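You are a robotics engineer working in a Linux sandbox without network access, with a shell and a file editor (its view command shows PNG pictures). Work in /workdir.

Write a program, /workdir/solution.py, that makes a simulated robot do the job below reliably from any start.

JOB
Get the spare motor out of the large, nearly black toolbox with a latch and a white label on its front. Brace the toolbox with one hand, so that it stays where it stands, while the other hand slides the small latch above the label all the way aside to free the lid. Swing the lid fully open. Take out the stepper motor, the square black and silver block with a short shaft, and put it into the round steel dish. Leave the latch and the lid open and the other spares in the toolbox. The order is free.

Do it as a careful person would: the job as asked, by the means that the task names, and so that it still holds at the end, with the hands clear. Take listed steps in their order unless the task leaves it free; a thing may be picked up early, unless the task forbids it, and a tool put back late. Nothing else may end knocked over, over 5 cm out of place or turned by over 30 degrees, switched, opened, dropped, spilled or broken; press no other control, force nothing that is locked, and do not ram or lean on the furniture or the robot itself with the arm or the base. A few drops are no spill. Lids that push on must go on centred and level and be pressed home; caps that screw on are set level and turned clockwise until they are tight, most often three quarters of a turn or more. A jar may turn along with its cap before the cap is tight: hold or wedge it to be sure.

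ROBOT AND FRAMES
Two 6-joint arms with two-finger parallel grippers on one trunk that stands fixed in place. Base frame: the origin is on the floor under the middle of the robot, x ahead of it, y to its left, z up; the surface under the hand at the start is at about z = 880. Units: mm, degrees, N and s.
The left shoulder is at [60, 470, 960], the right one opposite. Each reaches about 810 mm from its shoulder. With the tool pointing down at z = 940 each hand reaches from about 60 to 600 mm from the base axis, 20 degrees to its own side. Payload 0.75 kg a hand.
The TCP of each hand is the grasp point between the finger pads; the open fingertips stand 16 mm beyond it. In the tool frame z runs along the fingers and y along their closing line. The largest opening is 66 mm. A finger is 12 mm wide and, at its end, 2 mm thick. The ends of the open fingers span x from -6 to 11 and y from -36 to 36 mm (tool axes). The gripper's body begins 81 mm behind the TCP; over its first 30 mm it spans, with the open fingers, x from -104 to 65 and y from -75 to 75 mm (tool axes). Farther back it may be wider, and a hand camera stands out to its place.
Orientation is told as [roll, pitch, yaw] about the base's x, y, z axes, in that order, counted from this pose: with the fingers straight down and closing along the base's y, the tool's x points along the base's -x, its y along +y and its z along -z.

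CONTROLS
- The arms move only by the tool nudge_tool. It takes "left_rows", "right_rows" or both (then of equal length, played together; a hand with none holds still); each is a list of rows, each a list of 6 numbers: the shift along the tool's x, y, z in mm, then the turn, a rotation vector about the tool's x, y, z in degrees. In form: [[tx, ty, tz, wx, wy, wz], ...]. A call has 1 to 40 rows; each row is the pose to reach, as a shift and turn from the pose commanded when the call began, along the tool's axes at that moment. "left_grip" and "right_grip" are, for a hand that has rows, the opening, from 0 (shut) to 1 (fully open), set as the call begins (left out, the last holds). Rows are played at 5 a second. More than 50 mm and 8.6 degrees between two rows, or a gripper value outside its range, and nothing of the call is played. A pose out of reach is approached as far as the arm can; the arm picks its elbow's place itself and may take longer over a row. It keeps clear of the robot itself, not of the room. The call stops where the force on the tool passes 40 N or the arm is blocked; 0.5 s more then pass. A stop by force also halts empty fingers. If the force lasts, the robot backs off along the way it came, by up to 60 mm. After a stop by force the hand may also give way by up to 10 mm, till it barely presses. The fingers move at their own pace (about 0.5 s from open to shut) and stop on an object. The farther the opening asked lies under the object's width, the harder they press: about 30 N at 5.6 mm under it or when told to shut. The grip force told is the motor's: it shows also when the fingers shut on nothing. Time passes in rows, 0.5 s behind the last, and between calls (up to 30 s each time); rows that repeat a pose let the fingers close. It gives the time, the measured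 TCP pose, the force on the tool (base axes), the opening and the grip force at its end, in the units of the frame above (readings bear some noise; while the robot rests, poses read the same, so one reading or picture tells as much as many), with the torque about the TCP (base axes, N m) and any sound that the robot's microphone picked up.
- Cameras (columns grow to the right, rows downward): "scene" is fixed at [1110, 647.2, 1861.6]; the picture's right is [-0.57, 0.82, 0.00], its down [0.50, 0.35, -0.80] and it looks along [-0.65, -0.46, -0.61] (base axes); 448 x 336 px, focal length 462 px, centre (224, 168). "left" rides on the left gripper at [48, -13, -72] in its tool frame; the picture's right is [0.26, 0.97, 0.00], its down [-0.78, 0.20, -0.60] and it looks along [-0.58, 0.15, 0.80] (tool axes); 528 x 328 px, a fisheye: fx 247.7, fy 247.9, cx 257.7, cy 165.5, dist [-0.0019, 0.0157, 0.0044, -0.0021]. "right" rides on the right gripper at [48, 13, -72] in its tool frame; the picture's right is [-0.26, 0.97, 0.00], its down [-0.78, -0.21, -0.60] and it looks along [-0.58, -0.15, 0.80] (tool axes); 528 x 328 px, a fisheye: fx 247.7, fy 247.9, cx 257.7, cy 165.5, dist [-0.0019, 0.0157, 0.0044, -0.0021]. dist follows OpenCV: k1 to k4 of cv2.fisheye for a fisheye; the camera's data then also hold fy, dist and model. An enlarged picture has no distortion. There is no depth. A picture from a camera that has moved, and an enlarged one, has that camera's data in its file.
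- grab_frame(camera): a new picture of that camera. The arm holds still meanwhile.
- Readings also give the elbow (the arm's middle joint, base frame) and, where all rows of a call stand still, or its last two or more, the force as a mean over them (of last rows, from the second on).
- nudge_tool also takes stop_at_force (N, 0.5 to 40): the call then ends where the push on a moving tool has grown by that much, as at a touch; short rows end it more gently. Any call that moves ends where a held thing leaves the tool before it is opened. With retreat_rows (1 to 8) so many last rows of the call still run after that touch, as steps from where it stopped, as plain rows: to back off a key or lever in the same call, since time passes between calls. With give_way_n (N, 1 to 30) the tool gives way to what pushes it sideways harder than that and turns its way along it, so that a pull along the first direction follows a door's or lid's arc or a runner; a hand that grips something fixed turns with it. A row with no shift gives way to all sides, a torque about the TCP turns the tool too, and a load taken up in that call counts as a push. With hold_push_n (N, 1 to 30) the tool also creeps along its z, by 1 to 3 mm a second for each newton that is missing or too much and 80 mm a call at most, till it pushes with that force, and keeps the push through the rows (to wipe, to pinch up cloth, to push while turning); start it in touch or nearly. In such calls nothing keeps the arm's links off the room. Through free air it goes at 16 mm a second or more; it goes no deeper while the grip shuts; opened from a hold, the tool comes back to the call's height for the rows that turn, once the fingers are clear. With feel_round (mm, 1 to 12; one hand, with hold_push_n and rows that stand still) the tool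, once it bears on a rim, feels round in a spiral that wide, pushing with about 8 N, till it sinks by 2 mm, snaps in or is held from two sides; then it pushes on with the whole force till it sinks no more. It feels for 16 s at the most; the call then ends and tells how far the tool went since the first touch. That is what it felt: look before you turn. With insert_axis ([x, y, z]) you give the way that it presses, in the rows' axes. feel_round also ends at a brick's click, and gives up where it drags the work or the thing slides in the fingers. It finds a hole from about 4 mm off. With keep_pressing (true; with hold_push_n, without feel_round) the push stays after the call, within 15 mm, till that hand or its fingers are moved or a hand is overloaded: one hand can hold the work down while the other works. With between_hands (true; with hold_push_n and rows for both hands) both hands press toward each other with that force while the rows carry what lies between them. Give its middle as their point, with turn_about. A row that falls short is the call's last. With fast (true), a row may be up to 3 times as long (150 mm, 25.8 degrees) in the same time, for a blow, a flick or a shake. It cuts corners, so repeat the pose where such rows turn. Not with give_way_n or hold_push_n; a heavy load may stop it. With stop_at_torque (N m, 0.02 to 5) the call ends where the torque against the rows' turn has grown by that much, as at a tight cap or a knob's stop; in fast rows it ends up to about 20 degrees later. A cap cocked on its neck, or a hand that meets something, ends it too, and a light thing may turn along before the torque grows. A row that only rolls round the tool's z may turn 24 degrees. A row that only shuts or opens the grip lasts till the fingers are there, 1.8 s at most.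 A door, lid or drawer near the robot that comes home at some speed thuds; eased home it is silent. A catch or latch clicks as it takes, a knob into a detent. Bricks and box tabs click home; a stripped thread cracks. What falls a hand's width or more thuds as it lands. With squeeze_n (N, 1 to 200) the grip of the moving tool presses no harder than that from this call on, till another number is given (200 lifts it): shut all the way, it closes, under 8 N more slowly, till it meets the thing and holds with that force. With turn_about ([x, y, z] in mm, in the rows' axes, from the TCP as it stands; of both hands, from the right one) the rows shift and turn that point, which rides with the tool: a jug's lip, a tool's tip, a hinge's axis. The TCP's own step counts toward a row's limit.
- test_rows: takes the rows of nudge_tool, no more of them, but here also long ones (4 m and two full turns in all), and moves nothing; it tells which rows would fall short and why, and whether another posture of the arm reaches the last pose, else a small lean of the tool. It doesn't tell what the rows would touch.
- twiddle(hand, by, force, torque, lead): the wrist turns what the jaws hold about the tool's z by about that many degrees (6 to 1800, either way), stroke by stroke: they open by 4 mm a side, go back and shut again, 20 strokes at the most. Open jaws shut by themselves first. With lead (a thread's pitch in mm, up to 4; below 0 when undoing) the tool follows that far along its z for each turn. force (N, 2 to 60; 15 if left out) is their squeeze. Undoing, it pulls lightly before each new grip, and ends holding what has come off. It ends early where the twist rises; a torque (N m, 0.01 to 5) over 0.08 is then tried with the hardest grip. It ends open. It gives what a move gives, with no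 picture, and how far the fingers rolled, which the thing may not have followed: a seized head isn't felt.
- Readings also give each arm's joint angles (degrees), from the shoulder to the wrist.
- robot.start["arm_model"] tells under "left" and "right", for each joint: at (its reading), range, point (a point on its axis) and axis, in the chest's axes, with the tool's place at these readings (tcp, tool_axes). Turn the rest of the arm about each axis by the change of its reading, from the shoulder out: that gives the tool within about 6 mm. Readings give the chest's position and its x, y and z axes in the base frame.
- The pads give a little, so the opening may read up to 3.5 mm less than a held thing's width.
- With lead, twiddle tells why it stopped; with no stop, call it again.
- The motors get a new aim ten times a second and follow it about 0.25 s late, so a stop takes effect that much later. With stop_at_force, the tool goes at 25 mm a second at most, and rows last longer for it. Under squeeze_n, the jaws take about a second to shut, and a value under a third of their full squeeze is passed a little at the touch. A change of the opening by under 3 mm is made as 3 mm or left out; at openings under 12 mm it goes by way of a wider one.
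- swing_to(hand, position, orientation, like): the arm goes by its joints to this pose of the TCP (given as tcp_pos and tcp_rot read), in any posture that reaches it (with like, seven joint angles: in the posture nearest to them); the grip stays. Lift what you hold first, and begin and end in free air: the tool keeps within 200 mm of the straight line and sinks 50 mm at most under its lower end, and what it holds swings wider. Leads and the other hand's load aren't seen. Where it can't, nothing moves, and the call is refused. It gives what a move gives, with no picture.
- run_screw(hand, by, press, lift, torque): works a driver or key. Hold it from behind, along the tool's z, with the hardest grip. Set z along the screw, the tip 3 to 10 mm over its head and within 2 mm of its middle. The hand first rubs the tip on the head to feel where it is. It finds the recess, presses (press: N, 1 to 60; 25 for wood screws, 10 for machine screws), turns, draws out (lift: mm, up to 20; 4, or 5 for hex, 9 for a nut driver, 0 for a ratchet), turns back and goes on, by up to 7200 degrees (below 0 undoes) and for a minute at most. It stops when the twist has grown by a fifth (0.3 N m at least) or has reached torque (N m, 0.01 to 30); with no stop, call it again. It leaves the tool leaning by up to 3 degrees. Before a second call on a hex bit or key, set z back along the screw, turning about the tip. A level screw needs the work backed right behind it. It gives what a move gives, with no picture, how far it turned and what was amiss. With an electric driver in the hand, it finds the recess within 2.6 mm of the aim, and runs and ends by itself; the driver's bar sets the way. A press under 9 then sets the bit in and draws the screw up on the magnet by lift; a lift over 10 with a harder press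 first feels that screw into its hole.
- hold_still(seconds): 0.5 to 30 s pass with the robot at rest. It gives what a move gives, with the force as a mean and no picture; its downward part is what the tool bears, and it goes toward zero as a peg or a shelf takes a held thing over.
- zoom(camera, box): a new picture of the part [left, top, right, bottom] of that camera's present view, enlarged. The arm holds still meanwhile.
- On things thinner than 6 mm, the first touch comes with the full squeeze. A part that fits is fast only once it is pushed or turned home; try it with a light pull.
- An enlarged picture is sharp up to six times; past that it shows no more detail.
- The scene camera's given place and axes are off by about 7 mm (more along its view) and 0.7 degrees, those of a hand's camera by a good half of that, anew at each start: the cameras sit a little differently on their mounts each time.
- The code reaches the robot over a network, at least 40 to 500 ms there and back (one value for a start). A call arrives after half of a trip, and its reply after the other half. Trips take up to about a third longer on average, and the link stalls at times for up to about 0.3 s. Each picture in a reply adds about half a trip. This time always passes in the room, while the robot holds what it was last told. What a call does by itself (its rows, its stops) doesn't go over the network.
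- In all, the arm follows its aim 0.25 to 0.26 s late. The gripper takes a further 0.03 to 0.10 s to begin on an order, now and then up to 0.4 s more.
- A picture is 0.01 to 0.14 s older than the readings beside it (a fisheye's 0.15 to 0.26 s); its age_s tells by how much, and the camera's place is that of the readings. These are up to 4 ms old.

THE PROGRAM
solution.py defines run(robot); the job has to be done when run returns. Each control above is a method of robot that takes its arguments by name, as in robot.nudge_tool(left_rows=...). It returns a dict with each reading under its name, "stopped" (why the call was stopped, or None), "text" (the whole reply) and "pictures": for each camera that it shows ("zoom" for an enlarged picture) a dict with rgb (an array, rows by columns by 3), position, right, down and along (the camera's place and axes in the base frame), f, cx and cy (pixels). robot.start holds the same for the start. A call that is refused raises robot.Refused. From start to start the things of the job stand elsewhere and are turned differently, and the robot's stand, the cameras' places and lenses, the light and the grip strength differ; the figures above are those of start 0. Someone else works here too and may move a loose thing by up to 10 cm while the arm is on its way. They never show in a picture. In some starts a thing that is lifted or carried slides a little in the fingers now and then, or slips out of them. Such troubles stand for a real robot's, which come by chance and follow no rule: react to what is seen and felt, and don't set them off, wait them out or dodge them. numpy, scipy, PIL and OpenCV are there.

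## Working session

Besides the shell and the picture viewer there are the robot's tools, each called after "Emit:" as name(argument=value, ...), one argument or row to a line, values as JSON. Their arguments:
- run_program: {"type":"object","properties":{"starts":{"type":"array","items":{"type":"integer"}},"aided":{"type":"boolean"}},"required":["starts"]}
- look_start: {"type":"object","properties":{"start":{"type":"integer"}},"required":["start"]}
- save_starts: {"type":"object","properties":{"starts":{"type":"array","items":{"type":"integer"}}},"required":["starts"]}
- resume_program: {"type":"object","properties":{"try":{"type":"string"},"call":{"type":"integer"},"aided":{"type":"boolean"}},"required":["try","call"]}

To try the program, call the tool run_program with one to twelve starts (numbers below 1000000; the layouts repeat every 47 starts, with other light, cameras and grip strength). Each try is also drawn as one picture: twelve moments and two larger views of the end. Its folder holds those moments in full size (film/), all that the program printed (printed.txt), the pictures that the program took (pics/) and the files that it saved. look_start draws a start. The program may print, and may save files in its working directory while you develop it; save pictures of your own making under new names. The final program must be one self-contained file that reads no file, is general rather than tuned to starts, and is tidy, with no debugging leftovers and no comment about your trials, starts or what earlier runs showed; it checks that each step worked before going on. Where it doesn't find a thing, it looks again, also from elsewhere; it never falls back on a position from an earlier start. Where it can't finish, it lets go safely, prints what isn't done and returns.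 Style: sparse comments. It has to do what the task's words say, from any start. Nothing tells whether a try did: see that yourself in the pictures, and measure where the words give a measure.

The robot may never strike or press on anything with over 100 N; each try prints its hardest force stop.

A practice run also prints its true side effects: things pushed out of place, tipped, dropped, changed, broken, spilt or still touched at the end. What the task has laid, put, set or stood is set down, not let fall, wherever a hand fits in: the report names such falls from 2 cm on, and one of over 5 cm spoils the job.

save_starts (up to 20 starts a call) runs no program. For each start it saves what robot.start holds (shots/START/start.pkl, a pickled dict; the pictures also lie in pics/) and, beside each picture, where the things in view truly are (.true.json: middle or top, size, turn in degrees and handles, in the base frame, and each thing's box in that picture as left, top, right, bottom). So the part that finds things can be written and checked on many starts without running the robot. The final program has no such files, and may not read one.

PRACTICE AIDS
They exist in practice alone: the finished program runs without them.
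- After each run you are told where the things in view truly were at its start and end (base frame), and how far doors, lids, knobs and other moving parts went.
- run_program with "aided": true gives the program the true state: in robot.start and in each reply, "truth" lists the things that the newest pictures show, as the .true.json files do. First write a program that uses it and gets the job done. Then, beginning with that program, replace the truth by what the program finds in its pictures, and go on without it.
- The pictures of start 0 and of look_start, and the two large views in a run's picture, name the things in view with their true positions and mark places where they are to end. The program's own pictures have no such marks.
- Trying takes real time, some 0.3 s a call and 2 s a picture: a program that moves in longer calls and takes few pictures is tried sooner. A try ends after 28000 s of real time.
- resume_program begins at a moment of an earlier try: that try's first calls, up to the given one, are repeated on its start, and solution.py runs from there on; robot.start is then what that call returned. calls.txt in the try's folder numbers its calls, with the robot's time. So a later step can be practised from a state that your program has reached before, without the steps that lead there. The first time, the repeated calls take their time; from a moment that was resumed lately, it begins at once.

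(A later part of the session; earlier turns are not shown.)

```bash
cd /workdir && python3 lt.py 053 -v | cut -c1-2600
```

```text
# 053_start189 latch right (64, 31, 0) brace [-61.  32. -90.] [-72 -32 105]
    STOP-left [-1.5  5.5  6.1] [ 9.3 -9.3 18.9] [ 7.1 -5.3 24.9] bear(28 48 [ 7.1 -5.3 24.9]) [0.5 T -1 0 0 L0.0]
  -4.6/75.4/84.4 F0.1 r16 c3.0 r26 L0.0; -1.6/75.4/84.4 F0.1 r16 c3.0 r26 L0.0; -1.1/74.9/82.7 F0.2 r18 c3.0 r26 L0.0; -0.3/74.6/81.4 F0.7 r23 c3.0 r25 L0.0; 0.0/74.4/81.9 F1.1 r13 c3.0 r25 L0.0; 0.4/74.0/82.1 F2.0 r9 c3.0 r25 L0.1; 0.6/73.7/82.6 F2.8 r18 c3.0 r25 L0.1; 1.0/73.8/82.7 F3.5 r19 c3.0 r24 L0.1; 1.3/73.4/82.0 F4.4 r24 c3.0 r23 L0.1; 2.0/72.7/83.0 F5.3 r24 c3.0 r24 L0.2; 2.3/72.5/83.4 F6.8 r24 c3.0 r24 L0.2; 2.5/72.4/83.3 F8.6 r19 c3.0 r23 L0.2; 3.2/72.1/83.4 F9.7 r23 c3.0 r23 L0.2; 3.5/72.2/83.7 F11.1 r23 c5.5 r35 L0.3; 4.2/71.9/83.3 F12.1 r26 c5.5 r34 L0.3; 4.8/71.7/83.5 F12.8 r31 c5.5 r34 L0.6; 6.6/71.4/84.4 F13.9 r9S c5.5 r34 L0.7; 7.4/71.1/84.5 F14.9 r10S c7.9 r28 L0.8; 7.9/71.1/84.5 F16.9 r18S c7.9 r33 L0.8; 9.6/71.1/85.0 F17.9 r19S c7.9 r31 L0.9; 26.9/87.4/89.2 F0.1 r6S c3.0 r26 L1.4; 29.0/74.2/86.5 F0.1 r8S c3.0 r26 L1.4; 32.0/74.0/86.2 F0.1 r7S c3.0 r26 L1.4;  {n23 S7 F18 r31 b35} [1.75 T 4 7 5 L1.4]
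  -2.8/72.8/85.8 F0.1 r15 c3.0 r25 L1.4; -0.4/73.1/86.6 F0.1 r15 c3.0 r25 L1.4; -0.3/72.5/84.0 F2.0 r21 c3.0 r25 L1.4; -0.0/72.5/83.9 F3.9 r18 c3.0 r26 L1.5; 0.8/72.4/83.8 F5.4 r5 c3.0 r25 L1.5; 1.4/72.0/84.1 F6.9 r25 c3.0 r25 L1.5; 2.4/71.0/83.9 F8.8 r16 c5.2 r39 L1.6; 3.3/70.5/84.1 F11.2 r21 c5.2 r40 L1.6; 3.6/70.4/84.1 F13.6 r27 c7.8 r33 L1.7; 5.6/70.2/84.1 F14.9 r31 c7.8 r31 L3.0; 8.5/70.5/84.0 F15.8 r8S c7.8 r31 L5.9; 11.3/70.4/84.0 F17.2 r11S c7.8 r31 L8.6; 12.7/70.7/83.9 F19.1 r21S c10.0 r30 L10.4; 16.2/71.3/84.1 F19.5 r13S c10.0 r30 L13.6; 19.1/71.9/84.3 F20.3 r16S c10.0 r30 L16.4; 37.9/89.7/87.2 F0.7 r4S c3.0 r29 L20.1;  {n16 S6 F20 r31 b40} [20.75 T 5 9 7 L20.1]
  16.9/72.0/84.9 F0.1 r16 c3.0 r27 L20.1; 18.3/72.1/85.6 F0.1 r18 c3.0 r27 L20.1; 18.8/71.4/83.2 F1.2 r24 c3.0 r27 L20.1; 18.7/71.3/83.7 F2.8 r22 c3.0 r26 L20.1; 19.6/71.2/83.8 F3.9 r28 c3.0 r26 L20.1; 19.8/71.0/83.8 F5.2 r26 c3.0 r27 L20.1; 20.7/70.2/83.7 F6.3 r23 c3.0 r26 L20.2; 21.1/69.9/83.8 F7.6 r30 c3.0 r27 L20.2; 21.3/69.7/83.9 F9.6 r9S c5.6 r30 L20.3; 21.7/69.7/83.9 F10.9 r3S c5.6 r29 L20.3; 22.4/69.4/83.9 F12.8 r10S c5.6 r29 L20.7; 22.8/69.4/84.0 F14.6 r20S c8.0 r36 L21.0; 24.7/69.4/83.9 F16.3 r11S c8.0 r35 L22.4; 26.5/69.6/83.7 F17.6 r14S c8.0 r34 L24.3; 28.0/69.6/83.7 F19.0 r15S c8.0 r34 L25.9; 30.9/69.9/84.4 F19.7 r17S c10.0 r29 L26.0; 32.8/70.0/84.3 F20.2 r19S c10.0 r31 L26.0;  {n17 S9 F20 r30 b36} [26.25 T 9 11 9 L26.0]
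# 053_start485 latch left (78, 31, 0) brace [180.  45.  90.] [ 50 -32 105]
    [ 6.7  4.8 14.3] [ 2.4 -2.1 20.3] [ 4.   2.5 30. ] bear(28 113 [ 4. 2.5 30. ]) [0.0 T 0 0 0 L0.0]
  -0.8/76.4/81.3 F0.1 r32 c3.0 r29 L0.0; -0.4/75.9/81.8 F0.4 r7S c3.0 r29 L0.0; -0.0/75.0/81.9 F1.0 r6S c3.0 r29 L0.1; 0.1/75.0/81.9 F1.7 r9S c3.0 r31 L0.1; 0.3/74.9/82.3 F2.5 r12S c3.0 r28 L0.1; 1.0/75.0/81.9 F3.1 r9S c3.0 r29 L0.5; 1.8/74.9/82.3 F3.6 r9S c3.0 r29 L0.9; 1.9/74.9/82.5 F4.1 r17S c3.0 r30 L1.0; 3.0/74.3/83.4 F4.6 r12S c3.0 r30 L2.0; 4.1/74.5/83.4 F5.0 r15S c3.0 r30 L3.0; 5.5/74.9/83.3 F4.9 r7S c3.0 r29 L4.6; 7.1/74.8/83.2 F5.1 r11S c3.0 r29 L6.0; 8.1/74.8/83.4 F5.2 r16S c3.0 r29 L6.9; 8.7/74.7/83.2 F5.5 r11S c3.0 r28 L7.4; 11.0/74.2/84.0 F5.4 r5S c3.0 r29 L9.9; 12.9/74.7/83.6 F5.3 r10S c3.0 r30 L11.7; 15.2/74.8/83.3 F5.2 r7S c3.0 r29 L13.9; 17.3/74.7/83.7 F4.8 r10S c3.0 r29 L15.8; 20.9/74.7/84.0 F4.2 r5S c3.0 r29 L19.3; 21.8/74.8/83.3 F4.5 r12S c3.0 r29 L20.2; 23.0/74.7/81.9 F5.1 r17S c3.0 r29 L21.5; 23.7/74.7/82.0 F5.8 r17S c3.0 r29 L22.2; 26.6/74.8/83.2 F5.7 r7S c3.0 r29 L24.8; 28.0/74.7/83.6 F5.5 r11S c3.0 r28 L26.0; 28.6/73.9/82.3 F6.5 r11S c3.0 r30 L26.0; 29.1/73.6/83.1 F7.2 r10S c3.0 r31 L26.0;  {n26 S25 F7 r32 b31} [27.0 T 3 3 1 L26.0]
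# 053_start508 latch right (43, 18, 0) brace [-73.  36. -90.] [  0 -22 105]
    STOP-left [ 25.6 -20.7  19. ] [-19.6  21.6  14.8] [ 6.2  0.6 25.5] bear(28 44 [ 6.2 0.6 25.5]) [0.5 T 0 -4 -1 L0.0]
  -6.5/73.0/85.1 F0.1 r24 c3.0 r28 L0.0; -5.1/73.3/84.5 F0.1 r24 c3.0 r29 L0.0; -3.0/73.3/84.9 F0.1 r25 c3.0 r28 L0.0; -1.4/73.3/85.0 F0.1 r25 c3.0 r28 L0.0; -0.2/72.9/84.7 F1.1 r32 c3.0 r27 L0.0; -0.1/72.7/85.1 F4.1 r5S c3.0 r27 L0.0; -0.3/72.8/85.0 F6.2 r14S c3.0 r27 L0.1; -0.3/72.8/85.2 F7.5 r5S c3.0 r28 L0.1; -0.0/72.6/85.2 F7.6 r7S c3.0 r28 L0.1; -0.1/72.7/85.1 F9.3 r2S c3.0 r27 L0.1; 0.3/72.6/85.2 F9.5 r6S c3.0 r28 L0.2; 0.2/72.6/85.1 F12.4 r13S c3.0 r29 L0.2;  STOP-left [ 18.5 -13.7  16.2] [-12.4  14.3  16.5] [ 8.7 -1.7 27.6] bear(27 44 [ 8.7 -1.7 27.6]) {n12 S7 F12 r32 b29} [-0.5 T 1 -2 0 L0.3]
  -5.9/73.3/83.8 F0.1 r23 c3.0 r27 L0.3; -5.0/73.3/84.6 F0.1 r24 c3.0 r27 L0.3; -4.5/73.3/85.1 F0.2 r24 c3.0 r27 L0.3; -2.3/73.0/85.6 F0.1 r24 c3.0 r26 L0.3; -1.3/73.1/85.7 F0.1 r25 c3.0 r27 L0.3; 0.3/73.1/84.1 F0.1 r26 c3.0 r28 L0.3; 1.0/73.1/83.9 F0.3 r27 c3.0 r28 L0.3; 1.9/72.9/84.2 F1.3 r25 c3.0 r27 L0.3; 1.7/72.9/84.2 F3.3 r29 c3.0 r28 L0.3; 2.2/72.8/84.3 F4.8 r37 c3.0 r26 L0.3; 2.1/72.8/84.5 F7.0 r6S c3.0 r27 L0.4; 2.1/72.8/84.4 F9.2 r3S c3.0 r26 L0.4; 2.8/72.8/84.4 F10.0 r6S c3.0 r28 L0.4; 2.7/72.7/84.4 F12.3 r22S c3.0 r28 L0.5;  STOP-left [ 22.8 -18.6  17.1] STOP-left [ 18.  -13.6  12.7] [-2.1  7.6 16.8] STOP-left [ 17.8 -12.8  12. ] [ 1.8  3.3 17. ] [-0.2  5.4 19.5] bear(22 46 [-0.2 5.4 19.5]) {n14 S4 F12 r37 b28} [-0.25 T 2 -1 0 L0.6]
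  -5.2/73.1/87.3 F0.1 r21 c3.0 r22 L0.6; -2.5/73.1/85.3 F0.1 r26 c3.0 r23 L0.6; -0.8/72.9/85.8 F0.2 r26 c3.0 r23 L0.6; 0.5/72.5/86.0 F0.7 r25 c3.0 r23 L0.6; 1.8/72.5/86.6 F1.6 r35 c3.0 r22 L0.6; 2.2/72.4/86.8 F2.4 r18S c3.0 r23 L0.6; 2.1/72.5/86.8 F3.0 r16S c3.0 r23 L0.7; 2.2/72.5/86.8 F2.9 r3S c3.0 r24 L0.7; 2.0/72.5/86.1 F4.9 r4S c3.0 r24 L0.7; 2.4/72.4/85.8 F4.6 r12S c3.0 r23 L0.7; 2.2/72.5/85.8 F6.8 r6S c3.0 r23 L0.8; 2.9/72.4/85.8 F7.4 r9S c3.0 r23 L0.8; 3.1/72.4/85.7 F9.2 r5S c3.0 r23 L0.8; 3.8/72.2/85.8 F9.2 r6S c3.0 r23 L0.9; 3.9/72.2/86.3 F11.8 r13S c3.0 r24 L0.9; 5.7/71.9/86.0 F10.1 r5S c5.4 r36 L1.0; 5.8/72.0/86.1 F10.6 r19S c5.4 r34 L1.0; 7.7/72.1/86.1 F10.6 r8S c5.4 r34 L2.8; 8.4/72.0/86.2 F11.1 r7S c5.4 r33 L3.5; 9.1/71.9/86.4 F12.3 r12S c5.4 r33 L3.8; 9.3/72.0/86.4 F13.5 r23S c5.4 r32 L4.1; 10.8/72.0/86.6 F12.4 r11S c5.4 r32 L5.5; 12.2/72.0/86.7 F9.8 r9S c5.4 r31 L7.1; 12.3/71.9/85.3 F13.1 r27S c5.4 r30 L7.2; 13.2/71.9/83.8 F15.0 r24S c7.6 r35 L8.2; 13.4/72.0/83.9 F17.9 r30S c7.6 r33 L8.3; 15.8/72.8/84.3 F14.1 r3S c7.6 r32 L8.8; 16.7/72.8/84.4 F14.5 r7S c7.6 r31 L9.7; 18.1/72.7/84.3 F14.5 r10S c7.6 r31 L10.9; 19.4/72.6/84.4 F12.5 r4S c7.6 r31 L12.3; 20.1/72.6/84.4 F14.1 r22S c7.6 r30 L13.2; 21.1/72.6/84.6 F16.0 r25S c7.6 r28 L13.8; 22.1/72.9/84.9 F17.7 r33S c7.6 r29 L13.9; 23.2/73.1/84.8 F16.8 r31S c7.6 r28 L14.1; 25.0/73.0/85.2 F17.1 r12S c7.6 r28 L14.8;  STOP-left [-2.3  5.4  4.1] [-5.2  8.   9.9] [ 2.1  2.7 13.6] bear(21 46 [ 2.1 2.7 13.6]) {n35 S30 F18 r35 b36} [16.0 T 6 0 3 L14.9]
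  8.6/73.6/83.0 F0.7 r18S c3.0 r17 L14.9; 8.9/73.2/84.6 F0.6 r15S c3.0 r16 L14.9; 8.9/73.2/84.8 F2.5 r4S c3.0 r17 L14.9; 9.1/73.5/85.7 F2.5 r16S c3.0 r16 L14.9; 10.3/74.8/84.4 F2.6 r9S c3.0 r18 L14.9; 12.2/74.5/85.2 F1.3 r11S c3.0 r17 L14.9; 13.6/74.5/85.5 F0.1 r18S c3.0 r17 L14.9; 13.4/73.7/85.3 F1.2 r2S c3.0 r17 L14.9; 15.1/73.8/85.5 F0.1 r12S c3.0 r17 L14.9; 15.0/73.9/85.2 F0.5 r10S c3.0 r17 L14.9; 16.7/74.5/85.0 F0.6 r21S c3.0 r16 L14.9; 16.7/74.3/84.9 F1.5 r20S c3.0 r17 L14.9; 17.0/74.2/80.0 F0.3 r28S c3.0 r18 L14.9; 17.8/72.9/85.1 F1.4 r3S c3.0 r17 L14.9; 18.4/73.3/85.7 F0.1 r11S c3.0 r17 L14.9; 20.1/74.2/84.8 F1.0 r5S c3.0 r18 L14.9; 20.6/74.2/84.8 F1.1 r5S c3.0 r17 L14.9; 21.3/73.7/85.4 F1.1 r11S c3.0 r18 L14.9; 22.5/74.1/84.5 F0.4 r26S c3.0 r18 L14.9; 23.4/73.0/83.5 F0.1 r26S c3.0 r17 L14.9; 24.5/72.3/86.4 F0.1 r16S c3.0 r18 L14.9; 24.6/73.2/85.5 F0.2 r3S c3.0 r18 L14.9; 25.7/74.0/85.9 F0.1 r3S c3.0 r16 L14.9; 26.2/73.2/84.8 F1.3 r3S c3.0 r17 L14.9; 27.2/73.9/85.4 F2.1 r4S c3.0 r18 L14.9; 28.9/74.5/85.5 F0.1 r8S c3.0 r17 L14.9;  {n26 S26 F3 r28 b18} [14.25 T 5 1 3 L14.9]
  8.9/72.6/86.7 F0.1 r20S c3.0 r18 L14.9; 9.2/72.6/83.9 F0.1 r3S c3.0 r18 L14.9; 10.7/73.0/85.2 F0.1 r6S c3.0 r17 L14.9; 11.9/73.3/85.8 F0.1 r7S c3.0 r17 L14.9; 13.6/72.6/84.1 F0.1 r23S c3.0 r18 L14.9; 14.3/72.6/85.4 F0.1 r8S c3.0 r17 L14.9; 15.8/73.3/86.3 F0.1 r2S c3.0 r18 L14.9; 17.6/73.9/86.7 F0.1 r15S c3.0 r18 L14.9; 18.9/74.0/86.8 F0.1 r3S c3.0 r17 L14.9; 21.1/73.6/86.4 F0.1 r7S c3.0 r18 L14.9; 22.6/73.1/86.5 F0.1 r9S c3.0 r19 L14.9; 23.6/72.6/85.3 F0.1 r5S c3.0 r18 L14.9; 25.2/72.6/85.5 F0.1 r8S c3.0 r18 L14.9; 26.0/72.5/85.7 F0.1 r1S c3.0 r17 L14.9; 27.7/72.5/85.8 F0.1 r6S c3.0 r18 L14.9; 29.3/72.4/85.8 F0.1 r19S c3.0 r18 L14.9;  {n16 S16 F0 r23 b19} [15.75 T 4 1 3 L14.9]
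  7.0/73.2/81.9 F0.4 r22S c3.0 r16 L14.9; 7.5/71.9/82.1 F0.4 r13S c3.0 r17 L14.9; 8.1/71.2/85.3 F1.3 r13S c3.0 r18 L14.9; 9.4/71.9/85.6 F0.2 r2S c3.0 r18 L14.9; 10.8/72.0/85.7 F0.1 r16S c3.0 r18 L14.9; 11.9/72.5/85.2 F0.7 r3S c3.0 r17 L14.9; 13.1/72.9/85.0 F0.1 r4S c3.0 r18 L14.9; 13.9/72.2/84.7 F1.6 r7S c3.0 r17 L14.9; 14.3/72.6/84.9 F3.2 r12S c3.0 r17 L14.9; 15.6/73.5/85.6 F0.1 r3S c3.0 r18 L14.9; 17.4/74.3/85.9 F0.1 r17S c3.0 r18 L14.9; 18.4/74.3/83.3 F0.6 r7S c3.0 r17 L14.9; 19.5/74.3/85.0 F0.1 r14S c3.0 r18 L14.9; 19.9/74.2/85.2 F0.1 r13S c3.0 r19 L14.9; 20.7/74.3/85.0 F0.1 r16S c3.0 r17 L14.9; 21.5/73.9/84.3 F2.8 r12S c3.0 r18 L14.9; 23.1/73.1/83.6 F0.7 r16S c3.0 r18 L14.9; 24.4/72.7/83.8 F2.2 r22S c3.0 r18 L14.9; 25.4/72.6/84.6 F0.3 r10S c3.0 r18 L14.9; 26.5/72.2/84.9 F0.2 r3S c3.0 r17 L14.9; 27.9/72.1/85.0 F0.1 r5S c3.0 r18 L14.9;  {n21 S21 F3 r22 b19} [14.25 T 4 1 3 L14.9] <the latch is not all the way aside> <found no way to the latch with the t>
# 053_start613 latch right (78, 37, 0) brace [-69.  36.  90.] [ 50 -32 105]
    [ 5.  -4.6 14.6] [ 6.  -7.2 23.9] [ 0.8  2.1 28. ] bear(28 54 [ 0.8 2.1 28. ]) [-0.25 T 0 0 0 L0.0]
  -5.6/73.8/84.7 F0.1 r20 c3.0 r29 L0.0; -3.7/73.8/84.9 F0.1 r20 c3.0 r28 L0.0; -2.1/73.6/84.9 F0.1 r21 c3.0 r28 L0.0; -1.2/73.5/84.3 F0.1 r22 c3.0 r28 L0.0; -1.2/73.6/84.3 F0.3 r21 c3.0 r28 L0.0; -1.4/73.7/83.7 F0.6 r23 c3.0 r28 L0.0; -1.3/73.7/83.8 F0.8 r21 c3.0 r29 L0.0; -1.3/73.6/83.9 F1.1 r20 c3.0 r29 L0.0; -1.3/73.6/83.9 F1.4 r20 c3.0 r28 L0.0; -1.3/73.7/83.7 F1.9 r13 c3.0 r27 L0.0; -1.1/73.2/84.5 F2.4 r25 c3.0 r28 L0.1; -0.9/73.2/84.2 F3.2 r10 c3.0 r30 L0.1; -0.4/73.3/83.1 F4.0 r22 c3.0 r28 L0.1; -0.2/73.4/82.9 F5.3 r25 c3.0 r29 L0.1; -0.1/73.3/83.1 F6.6 r17 c3.0 r29 L0.2; 0.2/73.1/83.7 F7.7 r18 c3.0 r28 L0.2; 1.5/73.3/84.3 F7.7 r29 c3.0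 r28 L0.5; 2.3/73.3/83.2 F7.8 r33 c3.0 r28 L0.8; 3.4/73.0/84.8 F9.3 r26S c3.0 r28 L1.8; 6.0/73.1/85.1 F8.5 r10S c3.0 r28 L3.7; 8.1/73.0/85.0 F7.8 r10S c3.0 r29 L5.7; 8.5/72.9/84.9 F8.1 r20S c3.0 r30 L5.9; 9.0/72.9/85.3 F9.6 r15S c5.1 r26 L6.5; 9.9/72.8/85.2 F9.0 r13S c5.1 r27 L7.3; 11.5/72.7/85.3 F8.9 r11S c5.1 r26 L8.7; 13.5/72.6/85.2 F8.1 r5S c5.1 r26 L10.7; 15.6/72.6/85.2 F7.8 r4S c5.1 r26 L12.7; 17.8/72.5/85.1 F6.7 r5S c5.1 r25 L14.6; 19.4/72.3/85.2 F6.8 r8S c5.1 r26 L16.3; 19.6/72.3/85.1 F8.0 r19S c5.1 r27 L16.6; 20.3/72.3/85.3 F8.7 r6S c5.1 r26 L17.4; 23.3/72.4/85.3 F7.1 r8S c5.1 r27 L20.2; 24.3/72.0/85.4 F7.6 r6S c5.1 r26 L21.1; 24.8/72.0/85.4 F8.4 r17S c5.1 r26 L21.5; 27.1/72.2/85.4 F8.1 r7S c5.1 r27 L23.8; 29.7/71.9/85.4 F7.2 r4S c5.1 r27 L26.0; 30.0/71.8/85.3 F8.0 r5S c5.1 r27 L26.0; 31.0/71.9/85.5 F9.0 r5S c5.1 r28 L26.0; 31.2/71.9/85.5 F9.8 r14S c5.1 r28 L26.0; 32.4/71.4/85.5 F10.9 r11S c7.5 r27 L26.0; 34.3/71.8/85.5 F10.8 r8S c7.5 r27 L26.0; 34.7/71.8/85.5 F12.0 r18S c7.5 r26 L26.0;  {n42 S24 F12 r33 b30} [26.25 T 5 -1 2 L26.0]
```

```bash
cd /workdir && ls && ls src runs | head -120 && cat final.sh build.sh
```

```text
__pycache__
ba.py
build.sh
e1.py
e10.py
e11.py
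e12.py
e13.py
e14.py
e15.py
e16.py
e17.py
e2.py
e3.py
e4.py
e5.py
e6.py
e7.py
e8.py
e9.py
ed.py
ex1.py
ex2.py
ex3.py
ex4.py
final.sh
final_v1.py
fing.py
fix.pkl
fr.py
kept.py
kfit.py
lg.sh
lib0.py
ls.sh
lt.py
lv.sh
mont.py
mp.py
o1.txt
o2.txt
offc.py
offd.py
offe.py
offf.py
offg.py
offh.py
offl.py
offm.py
offm2.py
offp.py
offq.py
offs.py
p1.py
p2.py
pics
plans.pkl
plans0.pkl
rect.py
runs
shots
sk.py
sol_old.py
solution.py
src
src_bak1
src_bak10
src_bak11
src_bak2
src_bak3
src_bak4
src_bak5
src_bak6
src_bak7
src_bak8
src_bak9
start0
summ.py
t1.py
t10.py
t11.py
t12.py
t13.py
t14.py
t15.py
t16.py
t17.py
t18.py
t19.py
t2.py
t20.py
t21.py
t22.py
t23.py
t24.py
t25.py
t26.py
t27.py
t28.py
t29.py
t3.py
t30.py
t31.py
t32.py
t33.py
t34.py
t35.py
t36.py
t37.py
t38.py
t39.py
t4.py
t40.py
t41.py
t42.py
t43.py
t44.py
t45.py
t46.py
t47.py
t48.py
t49.py
t5.py
t50.py
t51.py
t52.py
t6.py
t60.py
t61.py
t62.py
t63.py
t64.py
t65.py
t66.py
t67.py
t68.py
t69.py
t7.py
t70.py
t71.py
t8.py
t9.py
tab.py
top.py
truthlib.py
v
runs:
004_start47
005_start0
006_start1
007_start2
007_start3
007_start4
007_start5
007_start6
007_start7
008_start0
009_start0
010_start0
011_start0
012_start0
013_start0
014_start15
014_start19
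014_start21
014_start38
014_start42
014_start46
015_start15
015_start21
015_start38
015_start42
015_start43
015_start46
016_start38
017_start38
018_start12
019_start12
020_start12
021_start12
022_start0
022_start12
022_start42
023_start100
023_start101
023_start102
023_start103
023_start104
023_start105
023_start106
023_start107
024_start100
024_start105
024_start107
024_start108
024_start109
024_start110
024_start111
024_start112
025_start0
025_start12
026_start105
027_start105
027_start107
027_start109
027_start111
028_start105
028_start107
028_start108
029_start113
029_start114
029_start115
029_start116
029_start117
029_start118
029_start119
029_start120
029_start121
029_start122
029_start123
029_start124
030_start118
031_start119
032_start119
033_start119
034_start119
035_start119
036_start119
037_start118
037_start119
037_start124
037_start125
037_start126
037_start127
037_start128
037_start129
037_start130
037_start131
037_start132
037_start133
038_start119
038_start131
038_start132
038_start134
038_start135
038_start136
039_start132
040_start138
040_start139
040_start140
040_start141
040_start142
040_start143
040_start144
040_start145
040_start146
040_start179
041_start186
041_start189
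041_start190
041_start193
041_start195
041_start213
041_start226
042_start233
042_start236
cd /workdir; cat src/[a-i]_*.py | grep -v '^ *if DEBUG' > solution.py
python3 -m py_compile solution.py && ! grep -n 'DEBUG\|truth\|pickle\| open(' solution.py; wc -l solution.py; md5sum solution.py
cd /workdir; cat src/[a-i]_*.py src/x1.py src/x2.py > solution.py
```

```bash
cd /workdir && cat src/b_arm.py
```

```text
# ---------------------------------------------------------------- arms

UPPER_ARM, UPPER_BEND, FOREARM, HAND = math.hypot(60, 300), math.atan2(60, 300), 300.0, 200.0
JOINT_LOW = np.array([-175, -104, 2, -175, -105, -175.0])
JOINT_HIGH = np.array([175, 70, 178, 175, 126, 175.0])
FRICTION = np.array([0.16, 1.05, 0.46, 0.18, 0.27, 0.18])
STIFFNESS = np.array([2.8, 3.8, 6.5, 0.9, 1.8, 0.15])  # N m a degree
WOBBLE = np.array([0.15, 0.3, 0.2, 0.3, 0.3, 0.4])
TOOL_DOWN = np.diag([-1.0, 1.0, -1.0])
OPEN, STRETCHED = 66.0, 52.0


def rot_z(a):
    c, s = math.cos(a), math.sin(a)
    return np.array([[c, -s, 0], [s, c, 0], [0, 0, 1]])


def rot_y(a):
    c, s = math.cos(a), math.sin(a)
    return np.array([[c, 0, s], [0, 1, 0], [-s, 0, c]])


def awkward(q):
    """Cost of a posture: near a joint's limit, a stretched elbow or a straight wrist."""
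    if q is None:
        return math.inf
    room = np.minimum(q - JOINT_LOW, JOINT_HIGH - q).min()
    if room < 6 or q[2] < 26 or q[4] < 11:
        return math.inf
    overs = (20 - room) / 10, (58 - q[2]) / 14, (41 - q[2]) / 3.5, (35 - q[4]) / 12, (abs(q[3]) - 110) / 40
    return sum(max(0.0, over) ** 2 for over in overs)


class Linkage:
    """Kinematics of one arm; side is 1 for the right arm and -1 for its mirror image."""

    def __init__(self, side):
        self.side = side
        self.shoulder = np.array([60.0, -470.0 * side, 960.0])

    def links(self, q):
        q = np.radians(q)
        waist = rot_z(self.side * q[0])
        elbow = self.shoulder + UPPER_ARM * (waist @ rot_y(q[1] + UPPER_BEND))[:, 2]
        fore = waist @ rot_y(q[1] + q[2])
        wrist = elbow + FOREARM * fore[:, 2]
        R = fore @ rot_z(self.side * q[3]) @ rot_y(q[4]) @ rot_z(self.side * q[5])
        return elbow, wrist, pose(R, wrist + HAND * R[:, 2])

    def fk(self, q):
        return self.links(q)[2]

    def ik(self, T, near=None):
        """Joint angles for a tool pose, elbow up, or None where it is too far."""
        w = T[:3, 3] - HAND * T[:3, 2] - self.shoulder
        c = (w @ w - UPPER_ARM ** 2 - FOREARM ** 2) / (2 * UPPER_ARM * FOREARM)
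        if abs(c) > 1:
            return None
        waist, bend = math.atan2(w[1], w[0]), math.acos(c)
        lean = math.atan2(math.hypot(w[0], w[1]), w[2]) - math.atan2(FOREARM * math.sin(bend), UPPER_ARM + FOREARM * c)
        M = (rot_z(waist) @ rot_y(lean + bend)).T @ T[:3, :3]
        pitch = math.acos(max(-1, min(1, M[2, 2])))
        both = [np.degrees([self.side * waist, lean - UPPER_BEND, bend + UPPER_BEND,
                            self.side * math.atan2(k * M[1, 2], k * M[0, 2]), k * pitch,
                            self.side * math.atan2(k * M[2, 1], -k * M[2, 0])]) for k in (1, -1)]
        return both[0] if near is None else min(both, key=lambda q: np.abs(wrap(q - near)[3:5]).sum())

    def bearing(self, point):
        return math.degrees(math.atan2(point[1] - self.shoulder[1], point[0] - self.shoulder[0]))

    def sag(self, q):
        """How far each joint hangs from its command, friction aside."""
        elbow, wrist, T = self.links(q)
        out = heading(self.side * q[0])
        e, w, t = (out @ (p - self.shoulder) / 1000 for p in (elbow, wrist, T[:3, 3]))
        return np.array([0, 3.6 * e + 1.2 * (t - w) + 0.82, 0.3, 0, 0.7 * (t - w), 0])

    def levers(self, q, point):
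        """Metres that this point of the tool moves for a radian of each joint."""
        at = apply(self.fk(q), point)
        return np.array([apply(self.fk(q + d), point) - at for d in 0.01 * np.eye(6)]) / math.radians(0.01) / 1000

    def give(self, q, point):
        """Degrees that each joint gives way for a newton at this point of the tool."""
        return self.levers(q, point) / STIFFNESS[:, None]


class Arm(Linkage):
    """One arm, steered in true coordinates, with its sag and joint friction allowed for."""

    def __init__(self, robot, name):
        super().__init__(1 if name == "right" else -1)
        self.robot, self.name, self.partner = robot, name, None
        self.bias, self.friction, self.lead = np.zeros(6), FRICTION.copy(), np.zeros(6)
        self.error_place, self.error_turn = np.eye(4), np.eye(3)
        self.read(robot.start)
        self.aim = self.reading
        self.opening, self.pressing = OPEN, False

    def read(self, reply):
        R = Rotation.from_euler("xyz", reply[self.name + "_tcp_rot"], degrees=True).as_matrix() @ TOOL_DOWN
        self.reading = pose(R, reply[self.name + "_tcp_pos"])
        joints = np.delete(np.array(reply[self.name + "_joint angles"], float), 2)
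        q = self.ik(self.reading, joints)
        self.q = joints if q is None or np.abs(q - joints).max() > 3 else q
        self.width = reply[self.name + "_width"]
        self.force = np.array(reply[self.name + "_ft_force"], float)

    @property
    def tool(self):
        return self.as_true(self.reading)

    def locate(self, tool):
        """Take the tool's true pose from a picture. A part of its error in heading is the whole arm's, and turns its moves."""
        self.error_turn = tool[:3, :3] @ self.reading[:3, :3].T
        self.error_place = placed(turn(rotvec(self.error_turn) * (0.25, 0.25, 0.6)), self.reading[:3, 3], tool[:3, 3])

    def as_true(self, T):
        return pose(self.error_turn @ T[:3, :3], apply(self.error_place, T[:3, 3]))

    def as_read(self, T):
        return pose(self.error_turn.T @ T[:3, :3], (T[:3, 3] - self.error_place[:3, 3]) @ self.error_place[:3, :3])

    def posture(self, T):
        return self.ik(self.as_read(T))

    def effort(self, poses):
        postures = [self.posture(T) for T in poses]
        worst = max(map(awkward, postures))
        return worst if worst == math.inf or np.abs(np.diff(postures, axis=0)).max(initial=0) < 150 else math.inf

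    def eased(self, T, pivot):
        """The pose, leant back toward the shoulder about a point as far as the arm needs."""
        axis = np.cross(heading(self.bearing(pivot)), Z)
        leant = {angle: placed(turn(angle * axis), pivot, pivot) @ T for angle in range(0, 41, 4)}
        return leant[min(leant, key=lambda angle: self.effort([leant[angle]]) + (angle / 9) ** 2)]

    def felt(self, point, direction):
        """How hard this point of the tool pushes along a direction, from how far the joints are held back."""
        held = wrap(self.ik(self.aim, self.q) - self.q) + self.sag(self.q) - self.bias - self.lead * self.friction
        give = self.give(self.q, point) @ direction / WOBBLE * (self.lead != 0)
        return give @ (held / WOBBLE) / (give @ give)

    def play(self, aims, **options):
        """Send commanded poses as rows."""
        for first in range(0, len(aims), 40):
            part = aims[first:first + 40]
            steps = [inv(self.aim) @ T for T in part]
            rows = [[float(v) for v in (*S[:3, 3], *rotvec(S[:3, :3]))] for S in steps]
            reply = self.robot.nudge_tool(**{self.name + "_rows": rows, self.name + "_grip": self.opening / OPEN}, **options)
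            self.read(reply)
            self.partner.read(reply)
            self.aim = part[-1]
            if DEBUG: log(self, reply)
            if reply["stopped"]:
                self.aim, self.partner.aim = self.reading, self.partner.reading
                raise Stopped(reply["stopped"])

    def send(self, path):
        """Command these joint positions, one a row where a row can take it."""
        aims, last = [], self.aim
        for q in path:
            T = self.fk(np.clip(q, np.maximum(JOINT_LOW, [-180, -180, 17, -180, -180, -180]) + 1, JOINT_HIGH - 1))
            far, angle = gap(last, T)
            n = int(max(far / 48, angle / 8.2)) + 1
            aims += [blend(last, T, (k + 1) / n) for k in range(n)]
            last = T
        self.play(aims)

    def hold(self, q, load=0):
        self.lead = np.zeros(6)
        self.send([q - self.sag(q) + self.bias + load] * 2)

    def drive(self, path, load=None, resumes=2):
        """Follow joint positions, leading each joint by its friction.
        In touch with something, a load is given; in free air, the miss at the end corrects the model.
        A stretched arm reads its own friction as a large force, so it goes on after such a stop."""
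        led, first = [], self.q
        for before, q in zip([first, *path], path):
            self.lead = np.clip(self.lead + (q - before) / 0.06, -1, 1)
            led.append(q - self.sag(q) + self.lead * self.friction + self.bias + (0 if load is None else load))
        try:
            self.send(led)
        except Stopped as stop:
            if not resumes or self.q[2] > STRETCHED or self.partner.pressing or "force" not in str(stop):
                raise
            return self.drive(path[np.abs(path - self.q).max(1).argmin():], load, resumes - 1)
        if load is None:
            miss = np.clip(path[-1] - self.q, -1, 1)
            telling = (np.abs(self.lead) == 1) & ((miss * self.lead > 0) | ((self.q - first) * self.lead > 0.1))
            self.bias = np.clip(self.bias + 0.5 * miss * telling, -2, 2)
            self.friction = np.clip(self.friction + 0.2 * miss * telling * self.lead, 0.5 * FRICTION, 1.5 * FRICTION)

    def line(self, targets, pace):
        """Joint positions along straight lines through true poses; pace is mm a row."""
        path, last, q = [], self.reading, self.q
        for target in targets:
            target = self.as_read(target)
            far, angle = gap(last, target)
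            n = int(max(far / pace, angle / min(6.0, pace / 2))) + 1
            for k in range(n):
                q = self.ik(blend(last, target, (k + 1) / n), q)
                if q is None or (q < JOINT_LOW).any() or (q > JOINT_HIGH).any():
                    raise NoWay(f"the {self.name} hand cannot reach")
                path.append(q)
            last = target
        return path

    def move(self, *targets, pace=15.0, load=None):
        self.drive(self.line(targets, pace), load)

    def swivel(self, point, target, load):
        """Move a point of the tool a little way by waist and wrist alone.
        Shoulder and elbow are left to their friction, which in motion makes up most of the force reading."""
        light = np.array([1, 0, 0, 1, 1, 0])
        kept = self.ik(self.aim, self.q) - self.lead * self.friction
        levers = 1000 * np.radians(self.levers(self.q, point)) * light[:, None]
        step = levers @ np.linalg.solve(levers.T @ levers + 0.1 * np.eye(3), apply(self.as_read(target), point) - apply(self.reading, point))
        self.lead = light * np.clip(self.lead + step / 0.06, -1, 1)
        self.send([np.where(light, self.q + step - self.sag(self.q) + self.lead * self.friction + self.bias + load, kept)])

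    def settle(self, target, within=1.5, pace=15.0):
        """Move through free air, and correct until the reading is on the target."""
        for _ in range(4):
            self.move(target, pace=pace)
            if DEBUG>1: print('   settle', (self.tool - target)[:3, 3].round(1))
            if gap(self.tool, target)[0] < within:
                break

    def touch_down(self, target, spare):
        """Sink in short steps, from above the target to at most so far below it, until something bears the tool."""
        self.move(shifted(target, 24 * Z))
        self.move(shifted(target, 12 * Z), pace=6)
        heights = [self.tool[2, 3]]
        for rise in np.arange(8, -spare - 8, -4):
            self.move(shifted(target, rise * Z), pace=5, load=0)
            heights.append(self.tool[2, 3])
            if DEBUG>1: print('   touch', rise, (self.tool - target)[:3, 3].round(1))
            if len(heights) > 2 and heights[-3] - heights[-1] < 3 and heights[-1] - target[2, 3] - rise > 5:
                return True
        return False

    def grip(self, opening, rows=3, **options):
        self.opening = opening
        self.play([self.aim] * rows, **options)
```

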